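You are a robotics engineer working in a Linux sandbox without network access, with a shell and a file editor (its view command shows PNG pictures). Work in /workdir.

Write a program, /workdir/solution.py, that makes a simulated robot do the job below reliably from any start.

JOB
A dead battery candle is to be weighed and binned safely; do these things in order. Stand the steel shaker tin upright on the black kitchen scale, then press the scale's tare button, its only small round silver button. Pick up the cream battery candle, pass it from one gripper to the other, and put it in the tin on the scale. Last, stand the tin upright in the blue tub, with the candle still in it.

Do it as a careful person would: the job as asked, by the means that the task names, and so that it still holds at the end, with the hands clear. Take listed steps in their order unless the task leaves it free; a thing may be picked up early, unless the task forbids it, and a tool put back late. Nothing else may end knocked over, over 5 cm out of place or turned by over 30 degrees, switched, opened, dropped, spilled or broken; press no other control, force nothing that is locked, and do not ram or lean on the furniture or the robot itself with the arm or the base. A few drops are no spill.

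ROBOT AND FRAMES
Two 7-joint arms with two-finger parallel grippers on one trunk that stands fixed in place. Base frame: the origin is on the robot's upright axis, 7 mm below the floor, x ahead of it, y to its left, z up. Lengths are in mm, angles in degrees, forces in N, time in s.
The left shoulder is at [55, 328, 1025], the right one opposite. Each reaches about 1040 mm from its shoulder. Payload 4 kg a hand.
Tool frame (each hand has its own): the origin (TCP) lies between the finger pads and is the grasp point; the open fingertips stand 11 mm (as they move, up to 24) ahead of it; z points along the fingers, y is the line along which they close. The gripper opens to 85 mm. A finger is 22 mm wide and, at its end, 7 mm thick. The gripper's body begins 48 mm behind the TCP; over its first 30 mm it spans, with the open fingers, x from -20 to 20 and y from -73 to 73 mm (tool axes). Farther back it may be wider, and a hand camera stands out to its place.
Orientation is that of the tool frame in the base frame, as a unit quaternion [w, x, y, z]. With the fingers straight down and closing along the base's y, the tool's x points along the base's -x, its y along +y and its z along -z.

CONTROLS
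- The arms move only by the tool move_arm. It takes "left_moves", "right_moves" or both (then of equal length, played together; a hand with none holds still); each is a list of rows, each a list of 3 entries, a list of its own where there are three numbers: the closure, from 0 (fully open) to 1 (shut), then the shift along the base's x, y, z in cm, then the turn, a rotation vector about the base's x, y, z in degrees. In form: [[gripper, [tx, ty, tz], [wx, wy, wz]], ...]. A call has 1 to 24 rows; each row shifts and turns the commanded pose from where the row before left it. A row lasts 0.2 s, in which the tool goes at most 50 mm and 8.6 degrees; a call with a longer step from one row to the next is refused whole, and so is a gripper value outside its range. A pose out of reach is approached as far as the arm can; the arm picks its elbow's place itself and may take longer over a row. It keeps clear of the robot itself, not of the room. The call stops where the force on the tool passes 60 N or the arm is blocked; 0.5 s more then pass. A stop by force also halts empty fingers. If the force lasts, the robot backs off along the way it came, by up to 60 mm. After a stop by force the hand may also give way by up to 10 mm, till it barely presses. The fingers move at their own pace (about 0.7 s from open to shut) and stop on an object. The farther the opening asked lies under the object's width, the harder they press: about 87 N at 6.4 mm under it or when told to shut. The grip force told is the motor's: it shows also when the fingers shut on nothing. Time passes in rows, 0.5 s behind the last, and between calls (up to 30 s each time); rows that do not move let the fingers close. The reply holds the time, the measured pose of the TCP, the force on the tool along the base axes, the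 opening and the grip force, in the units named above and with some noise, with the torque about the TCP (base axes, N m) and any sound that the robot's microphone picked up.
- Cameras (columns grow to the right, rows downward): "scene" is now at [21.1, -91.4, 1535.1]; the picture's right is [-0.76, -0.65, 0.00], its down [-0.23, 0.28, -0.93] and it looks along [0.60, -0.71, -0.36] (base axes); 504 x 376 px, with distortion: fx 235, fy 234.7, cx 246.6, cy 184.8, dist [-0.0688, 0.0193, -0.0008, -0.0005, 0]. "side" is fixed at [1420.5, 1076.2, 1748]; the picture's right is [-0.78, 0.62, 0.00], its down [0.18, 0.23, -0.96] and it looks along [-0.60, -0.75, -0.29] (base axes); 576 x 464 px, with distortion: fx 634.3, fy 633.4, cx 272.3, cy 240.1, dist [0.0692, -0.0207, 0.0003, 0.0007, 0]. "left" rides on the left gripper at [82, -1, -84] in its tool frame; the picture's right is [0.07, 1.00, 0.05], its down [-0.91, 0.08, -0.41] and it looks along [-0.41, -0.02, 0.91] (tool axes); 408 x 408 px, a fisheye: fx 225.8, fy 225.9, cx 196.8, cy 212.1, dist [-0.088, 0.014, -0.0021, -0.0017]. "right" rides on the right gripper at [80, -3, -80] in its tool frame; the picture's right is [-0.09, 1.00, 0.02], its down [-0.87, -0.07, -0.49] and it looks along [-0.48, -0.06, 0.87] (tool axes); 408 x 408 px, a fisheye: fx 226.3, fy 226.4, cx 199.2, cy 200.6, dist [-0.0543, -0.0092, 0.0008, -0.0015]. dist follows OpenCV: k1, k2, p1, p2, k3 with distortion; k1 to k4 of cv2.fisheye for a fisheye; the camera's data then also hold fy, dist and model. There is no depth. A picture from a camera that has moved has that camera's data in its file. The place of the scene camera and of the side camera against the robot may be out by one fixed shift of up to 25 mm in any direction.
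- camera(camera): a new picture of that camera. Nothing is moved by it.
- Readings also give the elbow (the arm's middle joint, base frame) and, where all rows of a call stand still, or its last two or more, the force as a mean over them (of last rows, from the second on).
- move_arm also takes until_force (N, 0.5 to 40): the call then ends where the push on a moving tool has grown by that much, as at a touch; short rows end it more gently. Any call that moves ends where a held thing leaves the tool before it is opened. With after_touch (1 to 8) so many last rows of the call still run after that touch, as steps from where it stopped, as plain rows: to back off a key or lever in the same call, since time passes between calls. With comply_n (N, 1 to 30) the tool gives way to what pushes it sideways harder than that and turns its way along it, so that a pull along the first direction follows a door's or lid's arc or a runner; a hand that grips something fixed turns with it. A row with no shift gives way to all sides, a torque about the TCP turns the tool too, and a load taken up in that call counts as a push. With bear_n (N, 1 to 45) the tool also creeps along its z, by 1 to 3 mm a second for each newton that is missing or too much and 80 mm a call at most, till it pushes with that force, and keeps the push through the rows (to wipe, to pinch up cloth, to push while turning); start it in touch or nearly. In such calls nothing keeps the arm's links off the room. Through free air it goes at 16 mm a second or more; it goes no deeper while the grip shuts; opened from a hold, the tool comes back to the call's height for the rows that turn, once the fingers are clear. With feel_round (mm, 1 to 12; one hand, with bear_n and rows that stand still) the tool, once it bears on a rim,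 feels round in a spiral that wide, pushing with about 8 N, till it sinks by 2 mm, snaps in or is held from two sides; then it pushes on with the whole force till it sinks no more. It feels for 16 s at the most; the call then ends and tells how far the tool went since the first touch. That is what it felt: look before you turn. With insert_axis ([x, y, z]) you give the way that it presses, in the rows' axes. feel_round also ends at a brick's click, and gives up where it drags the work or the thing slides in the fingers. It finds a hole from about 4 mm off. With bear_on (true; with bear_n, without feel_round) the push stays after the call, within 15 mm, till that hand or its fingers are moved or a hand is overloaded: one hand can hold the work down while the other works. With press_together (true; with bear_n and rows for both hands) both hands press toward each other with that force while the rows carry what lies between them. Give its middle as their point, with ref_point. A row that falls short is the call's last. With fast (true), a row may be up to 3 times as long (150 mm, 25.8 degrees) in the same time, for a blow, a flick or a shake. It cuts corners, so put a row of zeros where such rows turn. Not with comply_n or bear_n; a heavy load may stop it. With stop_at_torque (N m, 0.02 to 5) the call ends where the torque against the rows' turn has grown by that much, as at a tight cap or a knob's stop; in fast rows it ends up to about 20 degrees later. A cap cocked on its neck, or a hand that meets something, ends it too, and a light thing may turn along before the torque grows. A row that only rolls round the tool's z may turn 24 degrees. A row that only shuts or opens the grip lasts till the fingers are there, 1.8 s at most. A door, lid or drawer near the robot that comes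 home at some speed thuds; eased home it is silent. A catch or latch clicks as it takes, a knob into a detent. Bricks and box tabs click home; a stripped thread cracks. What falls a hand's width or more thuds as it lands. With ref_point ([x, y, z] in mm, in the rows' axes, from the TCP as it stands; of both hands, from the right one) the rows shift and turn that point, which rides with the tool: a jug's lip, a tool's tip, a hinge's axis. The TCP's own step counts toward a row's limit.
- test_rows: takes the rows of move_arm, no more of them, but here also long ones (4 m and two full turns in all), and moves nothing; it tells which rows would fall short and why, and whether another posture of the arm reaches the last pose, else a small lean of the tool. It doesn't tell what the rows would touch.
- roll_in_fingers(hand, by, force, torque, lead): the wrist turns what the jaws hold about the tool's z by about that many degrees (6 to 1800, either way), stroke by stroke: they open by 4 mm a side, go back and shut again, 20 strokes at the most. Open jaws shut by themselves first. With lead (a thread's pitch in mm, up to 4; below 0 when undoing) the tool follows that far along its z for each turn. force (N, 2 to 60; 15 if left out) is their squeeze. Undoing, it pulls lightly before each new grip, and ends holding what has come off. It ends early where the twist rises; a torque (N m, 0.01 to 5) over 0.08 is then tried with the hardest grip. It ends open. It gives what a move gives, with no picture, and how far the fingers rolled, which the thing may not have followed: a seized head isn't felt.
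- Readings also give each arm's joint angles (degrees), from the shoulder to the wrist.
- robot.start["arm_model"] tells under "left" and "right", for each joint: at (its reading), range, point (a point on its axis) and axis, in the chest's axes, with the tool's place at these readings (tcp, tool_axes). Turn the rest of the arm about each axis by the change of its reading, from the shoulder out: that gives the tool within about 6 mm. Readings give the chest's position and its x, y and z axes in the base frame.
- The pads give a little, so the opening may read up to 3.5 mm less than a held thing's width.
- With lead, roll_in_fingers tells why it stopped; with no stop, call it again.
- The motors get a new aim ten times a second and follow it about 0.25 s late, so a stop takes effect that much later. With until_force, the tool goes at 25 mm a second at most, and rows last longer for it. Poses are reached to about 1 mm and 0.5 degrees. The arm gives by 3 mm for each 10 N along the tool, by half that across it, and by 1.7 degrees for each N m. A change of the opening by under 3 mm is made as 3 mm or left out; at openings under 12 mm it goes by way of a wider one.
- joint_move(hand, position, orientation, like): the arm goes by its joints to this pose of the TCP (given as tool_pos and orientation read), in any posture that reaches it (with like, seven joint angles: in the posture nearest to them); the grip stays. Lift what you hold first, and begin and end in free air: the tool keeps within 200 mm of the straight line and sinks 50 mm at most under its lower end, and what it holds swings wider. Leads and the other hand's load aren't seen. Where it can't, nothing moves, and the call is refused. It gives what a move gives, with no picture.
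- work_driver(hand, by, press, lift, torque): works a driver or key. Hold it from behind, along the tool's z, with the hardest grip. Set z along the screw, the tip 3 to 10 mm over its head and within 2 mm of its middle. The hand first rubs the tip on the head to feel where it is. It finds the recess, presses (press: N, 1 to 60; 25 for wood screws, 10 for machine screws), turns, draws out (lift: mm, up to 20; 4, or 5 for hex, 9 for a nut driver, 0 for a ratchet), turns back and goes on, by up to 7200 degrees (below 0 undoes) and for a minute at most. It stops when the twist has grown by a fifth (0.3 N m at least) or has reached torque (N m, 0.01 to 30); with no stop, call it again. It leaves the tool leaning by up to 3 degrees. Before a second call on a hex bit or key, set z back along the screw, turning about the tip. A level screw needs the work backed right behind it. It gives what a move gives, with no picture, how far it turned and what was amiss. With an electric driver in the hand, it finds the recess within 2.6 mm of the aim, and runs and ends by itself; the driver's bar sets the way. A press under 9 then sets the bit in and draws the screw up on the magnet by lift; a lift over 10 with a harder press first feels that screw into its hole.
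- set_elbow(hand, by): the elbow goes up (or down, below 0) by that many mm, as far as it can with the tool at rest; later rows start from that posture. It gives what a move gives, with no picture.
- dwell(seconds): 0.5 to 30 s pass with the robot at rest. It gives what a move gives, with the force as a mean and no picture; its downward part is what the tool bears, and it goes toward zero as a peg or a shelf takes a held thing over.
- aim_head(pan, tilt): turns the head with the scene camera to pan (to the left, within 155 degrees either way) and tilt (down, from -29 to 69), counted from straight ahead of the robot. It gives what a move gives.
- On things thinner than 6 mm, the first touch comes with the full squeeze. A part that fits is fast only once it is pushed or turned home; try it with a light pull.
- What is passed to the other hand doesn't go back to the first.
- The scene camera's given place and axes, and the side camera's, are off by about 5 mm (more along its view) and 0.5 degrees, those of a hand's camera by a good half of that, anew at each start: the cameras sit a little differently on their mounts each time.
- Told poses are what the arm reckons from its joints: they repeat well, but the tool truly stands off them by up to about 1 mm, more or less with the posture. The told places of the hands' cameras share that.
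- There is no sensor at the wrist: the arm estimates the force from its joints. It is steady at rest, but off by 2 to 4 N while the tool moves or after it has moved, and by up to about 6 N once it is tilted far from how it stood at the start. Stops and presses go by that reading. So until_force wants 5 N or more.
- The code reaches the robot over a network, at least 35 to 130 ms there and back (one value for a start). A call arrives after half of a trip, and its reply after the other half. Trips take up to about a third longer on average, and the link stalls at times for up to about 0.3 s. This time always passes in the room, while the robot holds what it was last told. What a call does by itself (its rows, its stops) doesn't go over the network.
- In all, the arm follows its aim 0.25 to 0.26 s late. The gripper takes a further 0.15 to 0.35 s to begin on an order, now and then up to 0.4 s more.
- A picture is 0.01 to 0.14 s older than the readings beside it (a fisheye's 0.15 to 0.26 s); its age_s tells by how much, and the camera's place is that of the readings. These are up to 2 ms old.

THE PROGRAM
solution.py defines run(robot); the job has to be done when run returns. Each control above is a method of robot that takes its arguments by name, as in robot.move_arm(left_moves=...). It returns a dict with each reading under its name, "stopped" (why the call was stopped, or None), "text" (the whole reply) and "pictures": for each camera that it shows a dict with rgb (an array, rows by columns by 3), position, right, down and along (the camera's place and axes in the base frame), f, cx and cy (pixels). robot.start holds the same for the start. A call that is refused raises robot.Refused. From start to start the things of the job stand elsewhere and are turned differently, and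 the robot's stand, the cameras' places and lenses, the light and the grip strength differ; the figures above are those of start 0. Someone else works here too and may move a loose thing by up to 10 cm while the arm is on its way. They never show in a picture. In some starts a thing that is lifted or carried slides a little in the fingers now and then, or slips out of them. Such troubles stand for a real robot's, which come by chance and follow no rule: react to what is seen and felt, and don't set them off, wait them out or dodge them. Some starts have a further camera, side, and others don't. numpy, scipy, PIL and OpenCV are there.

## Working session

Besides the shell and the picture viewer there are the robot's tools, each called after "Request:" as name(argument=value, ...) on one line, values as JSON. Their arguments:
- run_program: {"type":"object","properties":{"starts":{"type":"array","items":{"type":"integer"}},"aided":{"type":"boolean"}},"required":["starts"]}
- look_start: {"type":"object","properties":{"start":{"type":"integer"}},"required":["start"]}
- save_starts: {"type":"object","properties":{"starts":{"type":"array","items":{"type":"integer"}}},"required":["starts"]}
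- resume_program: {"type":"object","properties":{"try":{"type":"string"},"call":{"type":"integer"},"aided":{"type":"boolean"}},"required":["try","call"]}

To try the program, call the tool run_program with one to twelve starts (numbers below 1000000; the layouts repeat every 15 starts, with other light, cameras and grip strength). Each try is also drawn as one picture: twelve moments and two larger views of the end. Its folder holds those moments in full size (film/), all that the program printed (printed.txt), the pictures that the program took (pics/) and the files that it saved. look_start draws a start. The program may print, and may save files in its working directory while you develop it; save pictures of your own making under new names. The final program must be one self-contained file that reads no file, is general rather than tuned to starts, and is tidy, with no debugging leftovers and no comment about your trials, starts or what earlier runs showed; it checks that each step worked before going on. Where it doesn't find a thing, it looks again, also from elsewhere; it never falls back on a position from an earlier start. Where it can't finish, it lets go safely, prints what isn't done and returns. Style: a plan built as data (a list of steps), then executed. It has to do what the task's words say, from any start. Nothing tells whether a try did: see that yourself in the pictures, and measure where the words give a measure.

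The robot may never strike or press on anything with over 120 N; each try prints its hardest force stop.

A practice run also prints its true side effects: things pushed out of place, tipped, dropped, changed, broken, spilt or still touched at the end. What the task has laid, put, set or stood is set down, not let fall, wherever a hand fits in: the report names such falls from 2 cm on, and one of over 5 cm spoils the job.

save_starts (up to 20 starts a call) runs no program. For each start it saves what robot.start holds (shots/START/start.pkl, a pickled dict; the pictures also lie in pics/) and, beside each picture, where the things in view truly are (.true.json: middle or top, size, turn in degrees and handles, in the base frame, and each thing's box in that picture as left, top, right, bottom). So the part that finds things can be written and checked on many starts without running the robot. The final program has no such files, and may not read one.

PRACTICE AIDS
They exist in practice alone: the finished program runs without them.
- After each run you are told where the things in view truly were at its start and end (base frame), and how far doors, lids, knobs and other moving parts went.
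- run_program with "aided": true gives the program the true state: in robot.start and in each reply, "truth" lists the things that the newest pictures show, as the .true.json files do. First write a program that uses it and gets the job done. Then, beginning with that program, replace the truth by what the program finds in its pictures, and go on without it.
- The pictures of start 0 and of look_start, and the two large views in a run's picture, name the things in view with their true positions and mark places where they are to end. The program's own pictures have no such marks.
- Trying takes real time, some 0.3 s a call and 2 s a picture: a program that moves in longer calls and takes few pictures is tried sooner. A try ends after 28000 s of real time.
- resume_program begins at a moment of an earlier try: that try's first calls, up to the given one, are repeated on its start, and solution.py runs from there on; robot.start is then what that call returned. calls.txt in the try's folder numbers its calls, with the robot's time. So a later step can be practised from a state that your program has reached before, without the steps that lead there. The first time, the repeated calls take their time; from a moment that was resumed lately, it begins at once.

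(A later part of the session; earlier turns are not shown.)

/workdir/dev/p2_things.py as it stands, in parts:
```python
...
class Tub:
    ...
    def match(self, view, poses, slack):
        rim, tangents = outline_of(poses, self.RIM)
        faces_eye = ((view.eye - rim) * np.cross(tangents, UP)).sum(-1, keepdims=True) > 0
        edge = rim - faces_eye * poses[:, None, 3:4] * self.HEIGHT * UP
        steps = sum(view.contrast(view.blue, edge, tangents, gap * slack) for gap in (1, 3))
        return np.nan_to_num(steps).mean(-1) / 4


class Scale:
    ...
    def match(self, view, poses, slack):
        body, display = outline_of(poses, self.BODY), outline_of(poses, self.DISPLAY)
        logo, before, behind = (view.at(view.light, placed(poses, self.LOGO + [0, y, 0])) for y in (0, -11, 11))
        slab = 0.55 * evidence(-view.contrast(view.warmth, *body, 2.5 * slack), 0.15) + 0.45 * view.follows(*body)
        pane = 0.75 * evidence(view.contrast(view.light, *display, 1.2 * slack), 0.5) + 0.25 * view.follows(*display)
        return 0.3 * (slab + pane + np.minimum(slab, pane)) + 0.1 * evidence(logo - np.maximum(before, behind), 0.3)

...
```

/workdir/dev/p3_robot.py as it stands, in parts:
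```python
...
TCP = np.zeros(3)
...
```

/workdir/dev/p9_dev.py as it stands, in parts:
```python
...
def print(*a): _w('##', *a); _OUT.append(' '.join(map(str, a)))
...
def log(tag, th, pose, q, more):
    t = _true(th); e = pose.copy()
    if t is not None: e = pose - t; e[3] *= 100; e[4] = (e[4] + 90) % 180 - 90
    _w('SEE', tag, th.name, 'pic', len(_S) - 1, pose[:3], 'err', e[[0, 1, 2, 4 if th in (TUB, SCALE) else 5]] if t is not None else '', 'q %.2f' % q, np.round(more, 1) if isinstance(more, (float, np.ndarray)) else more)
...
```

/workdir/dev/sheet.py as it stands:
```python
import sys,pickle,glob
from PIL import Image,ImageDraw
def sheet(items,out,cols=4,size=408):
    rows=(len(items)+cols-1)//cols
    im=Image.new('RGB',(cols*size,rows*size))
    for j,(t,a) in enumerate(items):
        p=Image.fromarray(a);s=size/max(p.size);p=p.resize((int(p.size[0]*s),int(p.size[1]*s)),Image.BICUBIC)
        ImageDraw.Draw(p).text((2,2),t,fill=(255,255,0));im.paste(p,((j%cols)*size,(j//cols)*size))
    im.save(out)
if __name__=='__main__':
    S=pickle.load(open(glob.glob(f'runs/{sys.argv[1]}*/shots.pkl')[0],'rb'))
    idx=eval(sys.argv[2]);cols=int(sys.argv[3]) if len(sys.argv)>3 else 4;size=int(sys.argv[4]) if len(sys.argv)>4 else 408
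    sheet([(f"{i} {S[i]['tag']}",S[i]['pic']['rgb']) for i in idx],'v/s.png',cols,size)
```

```bash
cd /workdir && cat dev/p4_steps.py
```

```text
# ---------------------------------------------------------------------------------------- steps

LOW_PITCH = 20      # the flattest a hand can lie with its fingertips at the counter
TIN_PITCH = 27      # the steepest a hand can hold the tin with the rim clear of its palm
TOP_PITCH = 48      # the steepest a hand can hold the candle's top with the flame clear of its palm
CROSSING = 93       # the angle between the two hands as the candle is passed


def find_things(cell):
    """Find the tub, which tells the counter's height, then the scale, the other things and the counter's edge."""
    views, cell.poses, cell.counter = [], {}, None
    for stations in SURVEYS:
        views += cell.survey(stations)
        if cell.counter is None:
            find_counter(cell, views)
        elif SCALE in cell.poses or find_scale(cell, views):
            if all(cell.seek(thing, views) for thing in (TUB, TIN, CANDLE)):
                cell.edge = front_edge(views, np.array([pose[:2] for pose in cell.poses.values()]), cell.counter)
                return
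    missing = [thing.name for thing in (TUB, SCALE, TIN, CANDLE) if thing not in cell.poses]
    raise Trouble("not found: " + ", ".join(missing))


def find_counter(cell, views):
    views = views + [View(cell.robot.camera(camera="scene")["pictures"]["scene"])]
    pose, _ = search(TUB, views, cell.within_reach(30), np.arange(650, 1250, 30), 1.0, doubt=15)
    pose, quality = fit(TUB, views, pose, [10, 10, 10, 0.03, 2])
    log('counter', TUB, pose, quality, '')  #DEV
    if quality > TUB.least:
        cell.counter, cell.size = pose[2:4]


def find_scale(cell, views):
    """The scale's sharp marks, seen from near, give the counter's exact height and the size of things."""
    pose, quality = search(SCALE, views, cell.within_reach(10), cell.counter + np.array([-12, 12]), cell.size, 8)
    log('scale0', SCALE, pose, quality, '')  #DEV
    if quality < 0.8 * SCALE.least:
        return False
    near = [cell.right.inspect(spot(pose, SCALE.focus), aside, 130) for aside in (130, -130)]
    pose, quality = fit(SCALE, views + 2 * near, pose, [3, 3, 4, 0.015, 1])
    log('scale1', SCALE, pose, quality, 100 * pose[3])  #DEV
    if quality < SCALE.least:
        return False
    views += near
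    cell.poses[SCALE], (cell.counter, cell.size) = pose, pose[2:4]
    return True


def reach_for(cell, arm, thing, axes, foot, gaps):
    """Bring the open fingers round a thing in stages, checking at each that it is still there.

    foot is where the thing's foot is to end up, in tool axes; gaps are the ways left at each stage.
    """
    away = 0.4 * UP - heading(yaw_of(axes[:, 2]))
    start = cell.poses[thing][:3] - axes @ foot + (gaps[0] + 15) * away
    arm.rise()
    arm.travel(np.append(start[:2], cell.hover), tool_axes(yaw_of(axes[:, 2]), min(pitch_of(axes), 35)))
    for gap in gaps:
        pose = cell.poses[thing]
        arm.move(pose[:3] - axes @ foot + gap * away, axes, **({} if gap else {"stride": 5, "until_force": 12}))
        cell.confirm(thing, arm.look(spot(pose, thing.focus), masked=False))
    arm.move(cell.poses[thing][:3] - axes @ foot, axes, stride=5)


def find_tin_on(cell, base):
    """Look at the tin and at the scale or tub; tells whether the one stands on the other."""
    views = cell.locate(TIN, cell.right)
    if level_distance(cell.poses[TIN], cell.seat(base)) > 120 or not cell.seek(base, views, 120):
        cell.locate(base, cell.right)
    return cell.tin_stands_on(base)


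def tin_goal(cell, base):
    """The middle of the scale's pan or the tub's floor, or a little short of it if that is far off."""
    seat = cell.seat(base)
    nearer = np.interp(level_distance(seat, cell.right.shoulder), [800, 950], [0, 24])
    return seat - nearer * heading(cell.right.bearing(seat))


def stand_tin(cell, base):
    """Stand the tin on the scale or in the tub with the right hand, while the left hand's camera watches."""
    arm, watcher = cell.right, cell.left
    watcher.rise()
    watcher.stand_back(watcher.bearing(cell.poses[SCALE]))
    if find_tin_on(cell, base):
        return
    if arm.held:
        put_down(cell, arm)
    tin, goal = cell.poses[TIN][:3], tin_goal(cell, base)
    grasp, clear = TUB.HEIGHT * cell.size + 19, cell.counter + base.HEIGHT * cell.size + 22
    ends = [np.append(place[:2], clear + 8 + grasp) for place in (tin, goal)]
    axes = tool_axes(arm.bearing(tin), min(pitch_of(arm.facing(end, TCP, TIN_PITCH)) for end in ends))
    reach_for(cell, arm, TIN, axes, (7 * heading(arm.bearing(tin)) - grasp * UP) @ axes, (80, 45, 0))
    arm.clasp(TIN, cell.poses[TIN])
    arm.carry(np.append(cell.poses[TIN][:2], clear), stride=10)
    cell.gauge(arm, arm.look(arm.position, masked=False))

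    halfway = np.append((cell.poses[TIN][:2] + goal[:2]) / 2, clear)
    arm.carry(np.append(cell.poses[TIN][:2], clear))
    arm.carry(halfway - max(0, cell.depth(halfway) - FREE_DEPTH) * cell.edge[0])
    arm.carry(np.append(goal[:2], clear))
    cell.gauge(arm, arm.look(arm.position, masked=False))
    cell.seek(base, [arm.look(), watcher.look()], 120, doubt=0)
    if level_distance(tin_goal(cell, base), goal) > 25:
        goal = tin_goal(cell, base)
    arm.carry(np.append(goal[:2], clear))
    if arm.pitch - pitch_of(arm.facing(goal + 14 * UP, arm.foot, arm.pitch)) > 8:
        raise Trouble("the tin has swung too far in the fingers to be stood there")
    if abs(arm.touch_down(goal)) > 11:
        raise Trouble(f"the tin is borne by something other than the {base.name}")
    arm.let_go(WIDE)
    if not find_tin_on(cell, base):
        raise Trouble(f"the tin doesn't stand as it should on the {base.name}")


def read_digits(cell):
    """How many digits the scale shows, seen from where the right hand is or else from either side."""
    arm, pose = cell.right, cell.poses[SCALE]
    cell.call("dwell", seconds=2)
    for aside in (None, 100, -100):
        view = arm.look() if aside is None else arm.inspect(pose[:3], aside, 130)
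        seen, quality = fit(SCALE, [view], pose, [2, 2, 0, 0, 1], rounds=10)
        digits = SCALE.digits(view, seen)
        log('digits', SCALE, seen, quality, digits)  #DEV
        if quality > SCALE.least and digits:
            return digits
    raise Trouble("the scale's display can't be read")


def press_tare(cell):
    """Press the tare button with the shut fingertips, harder each time until it clicks, and read the display."""
    arm, point = cell.right, toe(0) - [0, 0, 1.5]
    if not (cell.seek(TIN, cell.locate(SCALE, arm), 30) and cell.tin_stands_on(SCALE)):
        raise Trouble("the tin is no longer seen on the scale")
    button = spot(cell.poses[SCALE], SCALE.BUTTON)

    def merit(option):
        axes = tool_axes(arm.bearing(button) + option[0], option[1])
        position = button - axes @ point
        beyond = max(0, arm.stretch(position + 25 * UP, axes) - STRETCH)
        return min(cell.tin_clearance(position, axes), 25) - 10 * beyond - 0.2 * abs(option[0]) + 0.2 * option[1]

    turn, pitch = max(grid(range(-30, 31, 10), range(22, 51, 4)), key=merit)
    axes, ahead = tool_axes(arm.bearing(button) + turn, pitch), heading(arm.bearing(button) + turn)
    start = button - axes @ point - 45 * ahead + 35 * UP
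    arm.travel(np.append((start - 30 * ahead)[:2], cell.hover), tool_axes(arm.bearing(start), min(pitch, 25)))
    arm.grip(0)
    arm.move(start, axes)
    for force in (12, 22, 36):
        above = spot(cell.confirm(SCALE, arm.look()), SCALE.BUTTON) - axes @ point + 14 * UP
        arm.move(above, axes)
        clicked = "click" in arm.glide(above - 40 * UP, axes, 2, until_force=force)["text"]
        arm.move(above, axes)
        arm.move(start, axes)
        if clicked:
            break
    if read_digits(cell) > 1:
        raise Trouble("the scale doesn't show zero")
    arm.rise()
    arm.grip(WIDE)


def low_grasp(cell, yaw):
    """Tool axes for a grasp low on the candle's side, and where the candle's foot then is in them."""
    axes = tool_axes(yaw, LOW_PITCH)
    return axes, toe(2 * CANDLE.RADIUS * cell.size) - (6.5 * heading(yaw) + 3 * UP) @ axes


def overreach(cell, place, turn=0):
    """By how much a candle at this place is beyond the left arm's reach."""
    axes, foot = low_grasp(cell, cell.left.bearing(place) + turn)
    return cell.left.stretch(place[:3] - axes @ foot, axes) - STRETCH


def nudge_candle(cell):
    """Slide the candle into the left arm's reach with the inside of one open finger of the right hand."""
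    arm, options = cell.right, []
    cell.locate(CANDLE, arm)
    candle = cell.poses[CANDLE][:3]
    for turn, pitch, way in grid(range(0, 61, 10), [27, 35], range(20, 141, 5)):
        yaw = arm.bearing(candle) + turn
        axes, end = tool_axes(yaw, pitch), candle + way * heading(yaw + 90)
        foot = toe(WIDE) - (8 * heading(yaw) + 5 * UP) @ axes
        stretch = max(arm.stretch(place - axes @ foot, axes) for place in (candle, end))
        if cell.depth(end) > 38 and stretch < STRETCH and cell.tin_clearance(candle - axes @ foot, axes) > 35:
            cost = 5 * max(overreach(cell, end), -15) + way + 0.7 * turn - 0.1 * pitch
            options.append((cost, axes, foot, way))
    if not options:
        raise Trouble("the candle can't be brought into the left arm's reach")
    _, axes, foot, way = min(options, key=lambda option: option[0])
    reach_for(cell, arm, CANDLE, axes, foot, (65, 30, 0))
    play = WIDE / 2 - CANDLE.RADIUS * cell.size
    cell.poses[CANDLE][:3] -= way * axes[:, 1]
    arm.move(arm.position - (way + play) * axes[:, 1], axes, stride=5, until_force=12)
    arm.move(arm.position + play * axes[:, 1], axes)
    cell.locate(CANDLE, arm)
    arm.stand_back(arm.bearing(cell.poses[SCALE]))
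    if overreach(cell, cell.poses[CANDLE]) > 4:
        raise Trouble("the candle is still out of the left arm's reach")


def pick_up_candle(cell):
    """The left hand picks the candle up by its foot, which leaves its top free for the other hand."""
    arm = cell.left
    cell.right.rise()
    cell.right.stand_back(cell.right.bearing(cell.poses[SCALE]) - 10)
    cell.locate(CANDLE, arm)
    if overreach(cell, cell.poses[CANDLE]) > 4:
        arm.stand_back(cell.ahead + 15)
        nudge_candle(cell)
    candle = cell.poses[CANDLE][:3]

    def cramp(turn):
        """By how much the open hand would come too near the other things."""
        yaw = arm.bearing(candle) + turn
        return max(0, 5 - cell.room(candle + HAND_OUTLINE @ heading([yaw, yaw + 90]), CANDLE).min())

    turn = min(range(-50, 51, 5), key=lambda turn: cramp(turn) + 5 * max(overreach(cell, candle, turn), 0) + abs(turn) / 9)
    arm.grip(WIDE - min(2 * cramp(turn), 28))
    axes, foot = low_grasp(cell, arm.bearing(candle) + turn)
    log('turn', CANDLE, cell.poses[CANDLE], turn, cramp(turn))  #DEV
    reach_for(cell, arm, CANDLE, axes, foot, (65, 30, 0))
    arm.clasp(CANDLE, cell.poses[CANDLE])
    arm.carry(arm.load + 20 * UP - 5 * heading(yaw_of(axes[:, 2])), axes, stride=10)


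def meeting_place(cell, right_pitch):
    """Where both hands reach the candle at right angles, low over the counter; with the left hand's yaw."""
    places, costs = cell.free_places(CANDLE, cell.left.load)
    room = np.min([cell.room(way, CANDLE) for way in np.linspace(places, [cell.left.load], 6)], 0)
    places[:, 2] += 30 + SCALE.HEIGHT * cell.size * (room < CANDLE.RADIUS * cell.size + 6)
    options = []
    for yaw in np.arange(-110, 10, 4):
        hands = ((cell.left, tool_axes(yaw, LOW_PITCH), cell.left.foot),
                 (cell.right, tool_axes(yaw + CROSSING, right_pitch), [-40, 0, 45]))
        total = costs.copy()
        for arm, axes, foot in hands:
            wrists = places - axes @ foot - WRIST * axes[:, 2] - arm.shoulder
            total += 30 * np.maximum(np.linalg.norm(wrists, axis=1) - (STRETCH - 4), 0)
            total += 0.002 * (yaw_of(wrists) - yaw_of(axes[:, 2])) ** 2
        for index in np.argsort(total)[:25]:
            gap = min(cell.tin_clearance(places[index] - axes @ foot, axes) for _, axes, foot in hands)
            options.append((total[index] + 10 * max(35 - gap, 0), index, yaw))
    _, index, yaw = min(options)
    return places[index], yaw


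def pass_candle(cell):
    """The right hand takes the candle by its top out of the left hand."""
    left, right, width = cell.left, cell.right, 2 * CANDLE.RADIUS * cell.size
    at_tin = right.facing(spot(cell.poses[TIN], TIN.HEIGHT * UP), toe(width), TOP_PITCH)
    pitch = np.clip(pitch_of(at_tin) + 12, 40, TOP_PITCH)
    place, yaw = meeting_place(cell, pitch)
    outward = max(0, cell.depth(left.load) - FREE_DEPTH) * cell.edge[0]
    left.carry(np.append(left.load[:2], max(left.load[2], place[2])) - outward)
    left.carry(place, tool_axes(yaw, LOW_PITCH))

    axes, point = tool_axes(yaw + CROSSING, pitch), toe(width) - [0, 0, 3]
    level = (left.position + left.axes @ toe(width))[2] + 34.5 - 0.45 * (pitch - 40)
    near = np.append(place[:2], level) - axes @ point - 45 * axes[:, 2]
    far = np.append(near[:2], cell.hover) - 110 * heading(right.bearing(near - WRIST * axes[:, 2]))
    right.travel(far, axes)
    right.grip(width + 16)
    right.move(near, axes)
    left.check_hold()
    pose = cell.gauge(left, left.look(place, masked=False), right.look(place, masked=False))
    if spot(pose, CANDLE.HEIGHT * UP)[2] - level < 9:
        raise Trouble("too little of the candle stands out of the left hand")
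    right.move(np.append(pose[:2], level) - axes @ point, axes, stride=5, until_force=12)
    right.clasp(CANDLE, pose)
    left.let_go(13)
    right.check_hold()
    left.move(left.position - 60 * left.axes[:, 2], stride=12)


def candle_is_in_tin(cell):
    """The candle was let go over the tin, and the scale shows its weight."""
    return level_distance(cell.poses[CANDLE], cell.poses[TIN]) < TIN.RADIUS and read_digits(cell) > 1


def retake_candle(cell):
    """Take the candle by its top again, if the right hand has had to put it down or has lost it."""
    arm, point = cell.right, toe(2 * CANDLE.RADIUS * cell.size) - [0, 0, 3]
    if arm.held or candle_is_in_tin(cell):
        return
    cell.locate(CANDLE, arm)
    level = (CANDLE.HEIGHT * cell.size - 18) * UP
    axes = arm.facing(cell.poses[CANDLE][:3] + level + 30 * UP, point, TOP_PITCH)
    reach_for(cell, arm, CANDLE, axes, point - level @ axes, (65, 30, 0))
    arm.clasp(CANDLE, cell.poses[CANDLE])
    arm.carry(arm.load + 30 * UP, stride=10)


def put_candle_in_tin(cell):
    """Take the left hand out of the way, put the candle in, and check that the scale shows its weight."""
    cell.left.rise()
    cell.left.grip(WIDE)
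    cell.left.stand_back(cell.ahead + 15)
    if cell.right.held:
        lower_into_tin(cell, cell.right, cell.left)
    if not (candle_is_in_tin(cell) and find_tin_on(cell, SCALE)):
        raise Trouble("the scale doesn't show the candle's weight in the tin")


def lower_into_tin(cell, arm, watcher):
    """Lower the candle into the tin as far as the fingers, which don't fit in, allow; let go there."""
    rim, tip = spot(cell.poses[TIN], TIN.HEIGHT * UP), toe(arm.opening)
    yaw = arm.bearing(rim)
    arm.carry(rim + 22 * UP - 120 * heading(yaw - 30), arm.facing(rim + 22 * UP, arm.foot, arm.pitch))
    rim = spot(cell.confirm(TIN, arm.look(rim)), TIN.HEIGHT * UP)
    arm.carry(rim + 22 * UP)
    high, low = arm.axes, arm.facing(rim, tip, arm.pitch)
    middle = low @ (arm.foot + tip) / 2
    arm.move(np.append((rim - middle)[:2], (rim - low @ tip)[2]), low, stride=5, until_force=9)
    cell.confirm(TIN, arm.look(rim), watcher.look(), unhidden=0.45)
    arm.check_hold()
    arm.let_go(9)
    arm.move(arm.position + 45 * UP - 20 * heading(yaw), high, stride=10)
    arm.grip(WIDE)
    arm.move(arm.position - 80 * heading(yaw))


def clear_hands(cell):
    for arm in (cell.left, cell.right):
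        arm.rise()
        arm.stand_back(cell.ahead + 10 * arm.side)


def put_down(cell, arm):
    """Stand the held thing on the nearest free bit of counter at which the arm can hold it upright."""
    places, costs = cell.free_places(arm.held, arm.load)
    for index, place in enumerate(places):
        axes = tool_axes(arm.bearing(place), arm.pitch)
        position = place + 14 * UP - axes @ arm.foot
        costs[index] += 0.8 * max(arm.stretch(position, axes) - STRETCH, 0)
        if arm.held is CANDLE:
            costs[index] += 10 * max(35 - cell.tin_clearance(position, axes), 0)
    place = places[np.argmin(costs)]
    if level_distance(arm.load, place) > 20:
        height = max(arm.load[2], cell.counter + (TUB if arm.held is TIN else SCALE).HEIGHT * cell.size + 25)
        arm.carry(np.append(arm.load[:2], height))
        arm.carry(np.append(place[:2], height))
    arm.touch_down(place)
    arm.let_go(WIDE)


def let_go_safely(cell, keeps=None):
    """Set down what is held, unless it is the thing to keep, and lift both hands clear."""
    if cell.edge is None:
        return
    for arm in sorted((cell.right, cell.left), key=lambda arm: arm.held is not None):
        try:
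            if arm.held is CANDLE and arm is cell.right:
                arm.rise()
            if arm.held is not keeps and arm.held:
                put_down(cell, arm)
        except (Trouble, cell.robot.Refused) as trouble:
            print(f"While setting down: {trouble}")
        try:
            if not arm.held:
                arm.grip(arm.opening + 14 * (arm.closure < 1))
                arm.rise()
                arm.grip(WIDE)
        except (Trouble, cell.robot.Refused) as trouble:
            print(f"While drawing back: {trouble}")


# ----------------------------------------------------------------------------------------- plan

# After a try that fails, the hands let go of all but `keeps`, and the steps in `repairs` run before the next try.
Step = namedtuple("Step", "words action arguments tries repairs keeps", defaults=((), 4, (), None))

TIN_ON_SCALE = Step("stand the tin on the scale", stand_tin, (SCALE,), tries=5)
PICK_UP = Step("pick up the candle", pick_up_candle, tries=5)
RETAKE = Step("take the candle again", retake_candle)

PLAN = [
    Step("find the things", find_things, tries=2),
    TIN_ON_SCALE,
    Step("press the tare button", press_tare, repairs=(TIN_ON_SCALE,)),
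    PICK_UP,
    Step("pass the candle to the other hand", pass_candle, repairs=(PICK_UP,)),
    Step("put the candle in the tin", put_candle_in_tin, repairs=(TIN_ON_SCALE, RETAKE), keeps=CANDLE),
    Step("stand the tin in the blue tub", stand_tin, (TUB,), tries=5),
    Step("take the hands clear", clear_hands, tries=2),
]


def attempt(cell, step):
    """Try a step until it has worked; tells whether it has."""
    for count in range(step.tries):
        if count and not all(attempt(cell, repair) for repair in step.repairs):
            break
        try:
            step.action(cell, *step.arguments)
            return True
        except (Trouble, cell.robot.Refused) as trouble:
            print(f"Trying to {step.words}: {trouble}")
            let_go_safely(cell, step.keeps)
    return False


def run(robot):
    cell = Cell(robot)
    for index, step in enumerate(PLAN):
        if not attempt(cell, step):
            let_go_safely(cell)
            print("Not done: " + "; ".join(rest.words for rest in PLAN[index:]))
            return
        print("Done:", step.words)
```

```bash
cd /workdir && cat runs/017_start55/log.txt | cut -c1-230 | sed -n 1,1p; cat runs/017_start55/log.txt | cut -c1-230 | sed -n 24,100p; cat dev/p8_faults.py
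```

```text
## FAULT base_moved
SEE seek candle pic 8 [730.   83.1 972.3] err [0.  1.1 2.3 0. ] q 0.64 True
## Done: find the things
26 stand_tin/stand_back/travel l 48.9 [474.7, 16.4, 1267.1] q [36, -6, 0, 94, 0, 37, 0] F [-1.4, 0.5, 1.9] op 85.2 0.0  
27 stand_tin/find_tin_on/find_tin_on/locate/inspect/travel r 50.7 [667.8, -499.3, 1159.7] q [-15, 11, 0, 95, -1, 21, 1] F [0.8, 1.1, 3.2] op 85.2 0.0  
29 PIC 9 right stand_tin/find_tin_on/find_tin_on/locate/inspect/look tin[811, -414, 1031]/0 dle[730, 82, 1008]/0 ale[819, -198, 979]/0
30 stand_tin/find_tin_on/find_tin_on/locate/inspect/travel r 53.4 [690.2, -295.2, 1159.5] q [2, 11, 0, 95, 1, 21, -1] F [1.0, -0.2, 3.8] op 85.2 0.1  
32 PIC 10 right stand_tin/find_tin_on/find_tin_on/locate/inspect/look tin[811, -414, 1031]/0 dle[730, 82, 1008]/0 ale[819, -198, 979]/0
SEE seek tin pic 10 [ 812.6 -411.7  969.7] err [ 1.6  2.3 -0.3  0. ] q 0.61 True
33 stand_tin/find_tin_on/find_tin_on/locate/inspect/travel r 56.4 [645.6, -317.2, 1158.1] q [0, 8, 0, 91, 0, 36, 0] F [-0.8, 1.4, 2.4] op 85.2 0.1  
35 PIC 11 right stand_tin/find_tin_on/find_tin_on/locate/inspect/look tin[811, -414, 1031]/0 dle[730, 82, 1008]/0 ale[819, -198, 979]/0
36 stand_tin/find_tin_on/find_tin_on/locate/inspect/travel r 59.3 [607.9, -122.1, 1158.1] q [19, 8, -2, 91, 1, 36, -1] F [-0.9, 1.4, 3.1] op 85.2 0.0  
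38 PIC 12 right stand_tin/find_tin_on/find_tin_on/locate/inspect/look tin[811, -414, 1031]/0 dle[730, 82, 1008]/0 ale[819, -198, 979]/0
SEE seek scale pic 12 [ 739.4 -186.   968.7] err [ 0.6  1.2 -1.3  0.5] q 0.64 True
39 stand_tin/reach_for/travel r 63.1 [712.1, -400.7, 1157.9] q [-6, 13, 0, 102, 0, 1, 0] F [0.2, 0.9, 2.8] op 85.2 0.1  
40 stand_tin/reach_for/move/glide r 64.3 [727.1, -402.6, 1086.1] q [-6, 20, 0, 107, 0, -10, 0] F [0.4, 2.4, 2.8] op 85.2 0.0  
42 PIC 13 right stand_tin/reach_for/look tin[760, -474, 1002]/86 dle[730, 82, 1008]/0 ale[819, -198, 979]/0
SEE confirm tin pic 13 [ 810.3 -422.6  968.2] err [50.3 51.4 22.2 86. ] q 0.03 11.3
## Trying to stand the tin on the scale: the tin is no longer seen where it was
43 let_go_safely/grip r 66.4 [727.3, -402.9, 1086.1] q [-6, 20, 0, 107, 0, -10, 0] F [-0.6, 1.7, 3.1] op 85.2 0.0  
45 let_go_safely/rise/move/glide r 69.0 [669.8, -396.1, 1114.6] q [-6, 11, 0, 114, 0, -8, 0] F [-0.3, 2.3, 2.6] op 85.2 0.1  
47 let_go_safely/rise/move/glide r 70.8 [669.2, -396.6, 1158.6] q [-9, 7, -2, 109, 1, 0, -1] F [0.3, 2.1, 3.1] op 85.2 0.0  
49 let_go_safely/grip r 72.9 [669.7, -396.2, 1158.5] q [-9, 7, -2, 109, 1, 0, -1] F [-0.9, 1.9, 3.4] op 85.2 0.1  
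51 let_go_safely/grip l 74.9 [475.0, 15.8, 1268.0] q [36, -6, 0, 94, 0, 37, 0] F [-0.6, 1.2, 0.8] op 85.2 0.1  
53 let_go_safely/grip l 76.9 [475.0, 15.8, 1268.0] q [36, -6, 0, 94, 0, 37, 0] F [-0.6, 1.1, 0.7] op 85.2 0.1  
55 stand_tin/stand_back/travel l 78.9 [447.0, -17.4, 1268.3] q [38, -6, -2, 94, -1, 37, 1] F [-0.3, 0.5, 0.4] op 85.2 0.1  
56 stand_tin/find_tin_on/find_tin_on/locate/inspect/travel r 80.8 [668.6, -499.6, 1159.0] q [-16, 11, 0, 95, -1, 20, 1] F [0.0, 2.6, 1.5] op 85.2 0.1  
58 PIC 14 right stand_tin/find_tin_on/find_tin_on/locate/inspect/look tin[760, -474, 1002]/86 dle[730, 82, 1008]/0 ale[819, -198, 979]/0
59 stand_tin/find_tin_on/find_tin_on/locate/inspect/travel r 83.6 [690.8, -295.1, 1159.6] q [3, 11, 0, 94, 1, 20, -1] F [1.9, 0.7, 3.4] op 85.2 0.0  
61 PIC 15 right stand_tin/find_tin_on/find_tin_on/locate/inspect/look tin[760, -474, 1002]/86 dle[730, 82, 1008]/0 ale[819, -198, 979]/0
SEE seek tin pic 15 [ 948.2 -322.   970.7] err [188.2 152.   24.7  86. ] q 0.13 False
62 stand_tin/find_tin_on/find_tin_on/locate/inspect/travel r 87.0 [616.0, -390.7, 1166.0] q [-7, 0, 0, 119, 2, -5, -2] F [-1.3, 2.2, 3.2] op 85.2 0.0  
64 PIC 16 right stand_tin/find_tin_on/find_tin_on/locate/inspect/look tin[760, -474, 1002]/86 dle[730, 82, 1008]/0 ale[819, -198, 979]/0
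SEE seek tin pic 16 [ 936.  -330.3  980.4] err [176.  143.7  34.4  86. ] q 0.10 False
65 stand_tin/find_tin_on/find_tin_on/locate/survey/stand_back/travel r 91.4 [444.9, -680.1, 1268.0] q [-40, -6, 1, 95, 0, 37, 0] F [-0.2, 2.8, 4.0] op 85.2 0.0  
67 PIC 17 right stand_tin/find_tin_on/find_tin_on/locate/survey/look tin[760, -474, 1002]/86 dle[730, 82, 1008]/0 ale[819, -198, 979]/0
68 stand_tin/find_tin_on/find_tin_on/locate/survey/stand_back/travel l 94.3 [474.1, 14.3, 1268.3] q [36, -6, 0, 94, 0, 37, 0] F [-1.9, 0.2, 0.8] op 85.2 0.0  
70 PIC 18 left stand_tin/find_tin_on/find_tin_on/locate/survey/look tin[760, -474, 1002]/86 dle[730, 82, 1008]/0 ale[819, -198, 979]/0
71 stand_tin/find_tin_on/find_tin_on/locate/survey/stand_back/travel r 97.5 [564.3, -457.8, 1267.8] q [-15, -6, 0, 94, 0, 37, 0] F [0.8, 1.0, 3.5] op 85.2 0.0  
73 PIC 19 right stand_tin/find_tin_on/find_tin_on/locate/survey/look tin[760, -474, 1002]/86 dle[730, 82, 1008]/0 ale[819, -198, 979]/0
SEE seek tin pic 19 [1019.  -530.9  958. ] err [259.  -56.9  12.   86. ] q 0.24 False
74 stand_tin/find_tin_on/find_tin_on/locate/inspect/travel r 102.5 [669.0, -499.5, 1159.3] q [-15, 11, 0, 95, -1, 20, 1] F [-2.3, 2.1, 1.4] op 85.2 0.1  
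76 PIC 20 right stand_tin/find_tin_on/find_tin_on/locate/inspect/look tin[760, -474, 1002]/86 dle[730, 82, 1008]/0 ale[819, -198, 979]/0
77 stand_tin/find_tin_on/find_tin_on/locate/inspect/travel r 105.3 [690.6, -295.0, 1159.3] q [3, 11, 0, 95, 0, 20, 0] F [0.0, 2.0, 4.1] op 85.2 0.0  
79 PIC 21 right stand_tin/find_tin_on/find_tin_on/locate/inspect/look tin[760, -474, 1002]/86 dle[730, 82, 1008]/0 ale[819, -198, 979]/0
SEE seek tin pic 21 [ 947.9 -322.3  970.6] err [187.9 151.7  24.6  86. ] q 0.13 False
80 stand_tin/find_tin_on/find_tin_on/locate/inspect/travel r 108.9 [616.1, -390.5, 1165.5] q [-5, 0, 1, 119, 3, -5, -3] F [0.2, 2.9, 1.8] op 85.2 0.0  
82 PIC 22 right stand_tin/find_tin_on/find_tin_on/locate/inspect/look tin[760, -474, 1002]/86 dle[730, 82, 1008]/0 ale[819, -198, 979]/0
SEE seek tin pic 22 [ 941.  -327.8  976. ] err [181.  146.2  30.   86. ] q 0.10 False
83 stand_tin/find_tin_on/find_tin_on/locate/survey/stand_back/travel r 113.3 [598.1, -276.1, 1268.4] q [1, -3, -3, 92, -1, 37, 1] F [-1.0, 2.7, 2.3] op 85.2 0.0  
85 PIC 23 right stand_tin/find_tin_on/find_tin_on/locate/survey/look tin[760, -474, 1002]/86 dle[730, 82, 1008]/0 ale[819, -198, 979]/0
86 stand_tin/find_tin_on/find_tin_on/locate/survey/stand_back/travel l 116.2 [583.8, 196.3, 1268.0] q [16, -3, 2, 92, 0, 37, 0] F [-1.9, 0.4, 0.8] op 85.2 0.0  
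88 PIC 24 left stand_tin/find_tin_on/find_tin_on/locate/survey/look tin[760, -474, 1002]/86 dle[730, 82, 1008]/0 ale[819, -198, 979]/0
89 stand_tin/find_tin_on/find_tin_on/locate/survey/stand_back/travel r 119.5 [558.0, -587.4, 1268.5] q [-14, -1, 13, 90, 0, 36, 0] F [0.3, 2.3, 2.7] op 85.2 0.0  
91 PIC 25 right stand_tin/find_tin_on/find_tin_on/locate/survey/look tin[760, -474, 1002]/86 dle[730, 82, 1008]/0 ale[819, -198, 979]/0
SEE seek tin pic 25 [1018.8 -531.   958.3] err [258.8 -57.   12.3  86. ] q 0.23 False
92 stand_tin/find_tin_on/find_tin_on/locate/inspect/travel r 124.4 [669.2, -499.2, 1159.3] q [-14, 11, 1, 94, 0, 20, 0] F [-0.4, 2.0, 2.1] op 85.2 0.0  
94 PIC 26 right stand_tin/find_tin_on/find_tin_on/locate/inspect/look tin[760, -474, 1002]/86 dle[730, 82, 1008]/0 ale[819, -198, 979]/0
95 stand_tin/find_tin_on/find_tin_on/locate/inspect/travel r 127.3 [690.6, -295.5, 1159.4] q [3, 11, 0, 94, 1, 21, 0] F [-0.9, 0.5, 3.1] op 85.2 0.1  
97 PIC 27 right stand_tin/find_tin_on/find_tin_on/locate/inspect/look tin[760, -474, 1002]/86 dle[730, 82, 1008]/0 ale[819, -198, 979]/0
SEE seek tin pic 27 [ 973.3 -429.5  989.6] err [213.3  44.5  43.6  86. ] q 0.14 False
98 stand_tin/find_tin_on/find_tin_on/locate/inspect/travel r 130.7 [615.9, -390.3, 1165.9] q [-7, 0, -1, 118, 5, -4, -4] F [1.0, 1.7, 3.8] op 85.2 0.1  
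100 PIC 28 right stand_tin/find_tin_on/find_tin_on/locate/inspect/look tin[760, -474, 1002]/86 dle[730, 82, 1008]/0 ale[819, -198, 979]/0
SEE seek tin pic 28 [ 934.2 -331.6  983.7] err [174.2 142.4  37.7  86. ] q 0.10 False
101 stand_tin/find_tin_on/find_tin_on/locate/survey/stand_back/travel r 135.8 [244.5, -772.4, 1268.2] q [-66, -11, 1, 99, 0, 38, 0] F [-1.0, 1.1, 2.4] op 85.2 0.1  
103 PIC 29 right stand_tin/find_tin_on/find_tin_on/locate/survey/look tin[760, -474, 1002]/86 dle[730, 82, 1008]/0 ale[819, -198, 979]/0
104 stand_tin/find_tin_on/find_tin_on/locate/survey/stand_back/travel l 140.1 [330.4, -90.5, 1268.1] q [54, -8, -2, 97, -1, 37, 1] F [-1.0, 0.4, 1.2] op 85.2 0.0  
106 PIC 30 left stand_tin/find_tin_on/find_tin_on/locate/survey/look tin[760, -474, 1002]/86 dle[730, 82, 1008]/0 ale[819, -198, 979]/0
107 stand_tin/find_tin_on/find_tin_on/locate/survey/stand_back/travel l 145.0 [528.6, 436.1, 1268.5] q [-10, -11, 2, 98, 0, 38, 0] F [-0.1, -3.0, 1.5] op 85.2 0.1  
109 PIC 31 left stand_tin/find_tin_on/find_tin_on/locate/survey/look tin[760, -474, 1002]/86 dle[730, 82, 1008]/0 ale[819, -198, 979]/0
110 stand_tin/find_tin_on/find_tin_on/locate/survey/stand_back/travel r 149.5 [456.9, -380.4, 1268.5] q [-7, -22, 0, 105, 0, 43, 0] F [0.2, 0.5, 3.1] op 85.2 0.1  
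112 PIC 32 right stand_tin/find_tin_on/find_tin_on/locate/survey/look tin[760, -474, 1002]/86 dle[730, 82, 1008]/0 ale[819, -198, 979]/0
SEE seek tin pic 32 [1126.1 -451.   957.8] err [366.1  23.   11.8  86. ] q 0.23 False
## Trying to stand the tin on the scale: the tin is not to be seen standing anywhere
113 let_go_safely/grip r 154.1 [456.9, -380.4, 1268.5] q [-7, -22, 0, 105, 0, 43, 0] F [-0.2, 1.4, 4.2] op 85.2 0.0  
115 let_go_safely/grip r 156.1 [456.9, -380.4, 1268.5] q [-7, -22, 0, 105, 0, 43, 0] F [-0.2, 1.4, 4.2] op 85.2 0.0  
117 let_go_safely/grip l 158.1 [528.8, 435.8, 1268.5] q [-10, -11, 2, 98, 0, 38, 0] F [-0.8, -1.3, 0.0] op 85.2 0.0  
119 let_go_safely/grip l 160.2 [528.8, 435.8, 1268.5] q [-10, -11, 2, 98, 0, 38, 0] F [-0.9, -1.4, 0.0] op 85.2 0.1  


# ---- fault injection for testing the recovery paths
def _inject(robot):
    key = [int(v) for t in robot.start['truth'] if 'shaker' in t['name'] for v in t['centre'][:2]]
    fault = {781: 'drop_right', 832: 'tin_off', 784: 'drop_tin', 811: 'base_moved', 827: 'lost', 808: 'drop_left', 837: 'candle_near', 901: 'giveup'}.get(key[0])
    print('FAULT', fault)
    def after(words, f):
        i = [s.words for s in PLAN].index(words); PLAN.insert(i + 1, Step('FAULT', f, tries=1))
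    def blink(arm):
        c = arm.closure; arm.grip(WIDE); arm.closure = c
    if fault == 'drop_right': after('pass the candle to the other hand', lambda c: blink(c.right))
    if fault == 'drop_left':
        def f(c): c.left.carry(c.left.load + 45 * UP); blink(c.left)
        after('pick up the candle', f)
    if fault == 'tin_off':
        def f(c):
            a, old = c.right, c.poses[TIN].copy(); ax = tool_axes(a.bearing(old), 25)
            reach_for(c, a, TIN, ax, (7 * heading(a.bearing(old)) - 85 * UP) @ ax, (80, 45, 0)); a.clasp(TIN, c.poses[TIN]); put_down(c, a); a.rise(); c.poses[TIN] = old
        after('press the tare button', f)
    if fault in ('drop_tin', 'base_moved'):
        g, n = Cell.gauge, [0]
        def gauge(c, arm, *v):
            r = g(c, arm, *v)
            if arm.held is TIN:
                n[0] += 1
                if fault == 'drop_tin' and n[0] in (1, 4): blink(arm)
            return r
        Cell.gauge = gauge
    if fault == 'base_moved':
        global find_tin_on
        fo, seen = find_tin_on, set()
        def find_tin_on(c, base):
            r = fo(c, base)
            if base not in seen: seen.add(base); c.poses[base][:2] += [-40, -60] if base is SCALE else [30, 70]
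            return r
    if fault == 'lost':
        def f(c): c.poses[TIN][:2] += [-60, -250]; c.poses[CANDLE][:2] += [-30, 260]
        after('find the things', f)
    if fault == 'candle_near':
        def f(c):
            pick_up_candle(c); a = c.left; p = spot(c.poses[SCALE], [-83 - 21 - 14, 70, 0]); a.carry(a.load + 15 * UP)
            ax = tool_axes(a.bearing(p) - 40, 20); a.carry(p + 35 * UP, ax); a.carry(p + UP, ax, stride=5); a.let_go(12); a.rise(); a.grip(WIDE)
        after('press the tare button', f)
    if fault == 'giveup':
        def f(c): raise Trouble('test')
        after('pass the candle to the other hand', f)
_run0 = run
def run(robot): _inject(robot); _run0(robot)
```

```bash
cd /workdir && ls runs/017_start55 runs/017_start55/film runs/017_start55/pics | head -60; sed -n 36,46p runs/017_start55/calls.txt | cut -c1-400; export OMP_NUM_THREADS=1; python dev/sheet.py runs/017_start55 "[10,12,13,14]" 4 400 2>&1 | tail -3; cat dev/moves.py; cat dev/p9_dev.py
```

```text
runs/017_start55:
calls.txt
film
film.png
log.txt
pics
printed.txt
shots.pkl
solution.py

runs/017_start55/film:
00_0s.png
01_29s.png
02_54s.png
03_76s.png
04_98s.png
05_124s.png
06_150s.png
07_188s.png
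08_237s.png
09_298s.png
10_350s.png
11_427s.png

runs/017_start55/pics:
000_left.json
000_left.png
000_right.json
000_right.png
000_scene.json
000_scene.png
000_side.json
000_side.png
004_right.json
004_right.png
008_left.json
008_left.png
011_right.json
011_right.png
012_scene.json
012_scene.png
015_right.json
015_right.png
019_left.json
019_left.png
022_right.json
022_right.png
026_right.json
026_right.png
029_right.json
029_right.png
034_right.json
034_right.png
038_right.json
038_right.png
041_right.json
041_right.png
045_right.json
045_right.png
050_right.json
36 59.3 s joint_move
37 60.3 s dwell
38 60.4 s camera
39 63.1 s joint_move
40 64.3 s move_arm
41 65.4 s dwell
42 65.4 s camera
43 66.4 s move_arm
44 67.5 s dwell
45 69.0 s move_arm
46 70.1 s dwell
    S=pickle.load(open(glob.glob(f'runs/{sys.argv[1]}*/shots.pkl')[0],'rb'))
                       ~~~~~~~~~~~~~~~~~~~~~~~~~~~~~~~~~~~~~~~~~~~^^^
IndexError: list index out of range
import sys,glob,re,numpy as np
for f in sorted(sum((glob.glob(f'runs/{p}*/log.txt') for p in sys.argv[1:]),[])):
    last={};lt=''
    for l in open(f):
        if ' PIC ' in l:
            w=l.split()
            for k,c,t in re.findall(r'(\w{3})\[(.*?)\]/(\d+)',l):
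                c=np.array(eval(c))
                if k in last and (k=='ale' and np.abs(c-last[k]).max()>2 or int(t)>6 and k=='tin'):print(f.split('/')[1],w[0],w[2],lt,'->',w[4],k,c-last[k],t)
                last[k]=c
            lt=w[4]


# ---- development wrapper
import pickle, time, traceback, sys, builtins
np.set_printoptions(precision=1, suppress=True, linewidth=170)
_run, _T, _S, _LOG, _OUT = run, {}, [], [], []
def _w(*a): _LOG.append(' '.join(str(x) for x in a))
def print(*a): _w('##', *a); _OUT.append(' '.join(map(str, a)))
def _true(th):
    try:
        sc = _T['kitchen scale']; size = sc['size'][1] / 220
        if th is SCALE:
            x = np.array([*sc['centre'][:2], sc['foot_top_z'][0], size, sc['yaw'], 0]); x[:3] = spot(x, [-1, -86, 0]); return x
        if th is TUB:
            t = _T['blue tub']; return np.array([*t.get('top', t.get('centre'))[:2], sc['foot_top_z'][0], size, t['yaw'], 0])
        t = _T['small shaker tin' if th is TIN else 'battery candle']; return np.array([*t['centre'][:2], t['foot_top_z'][0], size, 0, -t['tilt']])
    except KeyError: return None
def log(tag, th, pose, q, more):
    t = _true(th); e = pose.copy()
    if t is not None: e = pose - t; e[3] *= 100; e[4] = (e[4] + 90) % 180 - 90
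    _w('SEE', tag, th.name, 'pic', len(_S) - 1, pose[:3], 'err', e[[0, 1, 2, 4 if th in (TUB, SCALE) else 5]] if t is not None else '', 'q %.2f' % q, np.round(more, 1) if isinstance(more, (float, np.ndarray)) else more)
class _Spy:
    def __init__(s, r): s.r, s.start, s.Refused, s.last = r, r.start, r.Refused, r.start; s.note(r.start)
    def note(s, r):
        for t in r.get('truth') or (): _T[t['name']] = t
    def __getattr__(s, name):
        def f(**k):
            where = '/'.join(f.name for f in traceback.extract_stack()[:-1] if f.filename == _w.__code__.co_filename and f.name not in ('run', 'attempt', 'call', '<module>'))
            try: r = getattr(s.r, name)(**k)
            except s.Refused as e: _w('REFUSED', where, e); raise
            s.note(r); s.n = s.__dict__.get('n', 0) + 1
            if name == 'camera':
                _S.append(dict(tag=where, cam=k['camera'], pic=r['pictures'][k['camera']], truth=r.get('truth', []), read={a: b for a, b in s.last.items() if a not in ('pictures', 'truth', 'text')}))
                _w(s.n, 'PIC', len(_S) - 1, k['camera'], where, ' '.join('%s%s/%s' % (n[-3:], [int(v) for v in _T[n]['centre']], _T[n]['tilt']) for n in ('small shaker tin', 'battery candle', 'kitchen scale') if n in _T))
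            else:
                s.last = r; h = k.get('hand') or ('left' if 'left_moves' in k else 'right')
                extra = [l for l in r['text'].split('\n') if not l.startswith(('left_', 'right_', 'chest', 'head p', 't:', 'left joints', 'right joints'))]
                if name != 'dwell' or 'heard' in r['text']:
                    _w(s.n, where, h[0], r['t'], r[h + '_tool_pos'], 'q', [int(v) for v in r[h + '_joint angles']], 'F', r[h + '_contact_force'], 'op', r[h + '_opening'], r[h + '_grasp_force'], r['stopped'] or '', extra or '')
            return r
        return f
def run(robot):
    t0 = time.time(); spy = _Spy(robot)
    try: _run(spy)
    except Exception: print(traceback.format_exc()[-900:])
    pickle.dump(_S, open('shots.pkl', 'wb')); open('log.txt', 'w').write('\n'.join(_LOG) + '\n')
    builtins.print('\n'.join(o for o in _OUT if not o.startswith('Done')), sum(o.startswith('Done') for o in _OUT), 'steps', spy.n, 'calls', len(_S), 'pics', spy.last['t'], 's')
```

```bash
cd /workdir && export OMP_NUM_THREADS=1; python dev/sheet.py 017_start55 "[10,12,13,14]" 4 400 2>&1 | tail -3
cat > dev/moves2.py <<'E'
import sys,glob,re,numpy as np
# mover events: thing's shift between pictures while no hand holds it
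for f in sorted(sum((glob.glob(f'runs/{p}*/log.txt') for p in sys.argv[1:]),[])):
    last={};pos=[];held=False
    for l in open(f):
        if ' PIC ' in l:
            w=l.split()
            for k,c,t in re.findall(r'(\w{3})\[(.*?)\]/(\d+)',l):
                c=np.array(eval(c))
                if k in last and np.abs(c-last[k])[:2].max()>15 and not any('clasp' in p[0] or 'carry' in p[0] or 'let_go' in p[0] or 'nudge' in p[0] or 'lower' in p[0] for p in pos):
                    print(f.split('/')[1],w[4].split('/')[-2],k,last[k],'shift',c-last[k],'tilt',t,'| TCP:',[(p[0].split('/')[-1],int(np.linalg.norm(p[1]-last[k]))) for p in ([prev]+pos)[-4:]])
                last[k]=c
            if pos: prev=pos[-1]
            pos=[]
        else:
            m=re.match(r'\d+ (\S+) [lr] [\d.]+ (\[.*?\])',l)
            if m: pos.append((m[1],np.array(eval(m[2]))))
E
python dev/moves2.py 0 | cut -c1-220
```

```text
009_start12 reach_for tin [ 901 -417 1141] shift [-42  14   0] tilt 0 | TCP: [('travel', 215), ('travel', 167), ('glide', 94)]
010_start38 reach_for dle [ 953  258 1095] shift [ 25 -85   0] tilt 0 | TCP: [('travel', 241), ('travel', 182), ('glide', 73)]
014_start32 reach_for tin [ 781 -393 1105] shift [ 60 -63   0] tilt 0 | TCP: [('travel', 326), ('travel', 169), ('glide', 101)]
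014_start36 reach_for dle [ 950  386 1126] shift [ 57 -20   0] tilt 0 | TCP: [('travel', 245), ('travel', 186), ('glide', 74)]
014_start36 inspect dle [ 844 -244 1295] shift [-50 202  -2] tilt 5 | TCP: [('travel', 20), ('glide', 52), ('travel', 207)]
014_start36 inspect dle [ 840 -244 1287] shift [-50 202   0] tilt 2 | TCP: [('travel', 25), ('glide', 63), ('travel', 207)]
015_start36 reach_for dle [ 916   71 1126] shift [ 75 -27   0] tilt 0 | TCP: [('travel', 243), ('travel', 186), ('glide', 74)]
015_start36 inspect dle [ 842 -243 1297] shift [-50 202   0] tilt 5 | TCP: [('travel', 17), ('travel', 207)]
015_start45 reach_for dle [ 684 -413 1121] shift [52 -3  0] tilt 0 | TCP: [('travel', 281), ('travel', 187), ('glide', 74)]
015_start46 reach_for dle [ 919  327 1006] shift [-73 -21   0] tilt 0 | TCP: [('travel', 233), ('travel', 176), ('glide', 74)]
015_start51 reach_for tin [ 911 -362 1153] shift [ 67 -30   0] tilt 0 | TCP: [('travel', 392), ('travel', 170), ('glide', 98)]
015_start52 reach_for tin [ 837 -399 1007] shift [ 35 -52   0] tilt 0 | TCP: [('travel', 373), ('travel', 158), ('glide', 95)]
017_start42 reach_for tin [ 901 -417 1141] shift [ 31 -62   0] tilt 0 | TCP: [('travel', 363), ('travel', 168), ('glide', 103)]
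017_start53 reach_for tin [ 784 -309 1121] shift [ 52 -68   0] tilt 0 | TCP: [('travel', 326), ('travel', 169), ('glide', 103)]
017_start55 reach_for tin [ 811 -414 1031] shift [-51 -60 -29] tilt 86 | TCP: [('travel', 377), ('travel', 161), ('glide', 101)]
017_start56 reach_for tin [ 832 -435 1015] shift [50 12  0] tilt 0 | TCP: [('travel', 371), ('travel', 162), ('glide', 103)]
017_start56 inspect dle [ 739 -340 1145] shift [-27 203   0] tilt 8 | TCP: [('travel', 19), ('travel', 205)]
```

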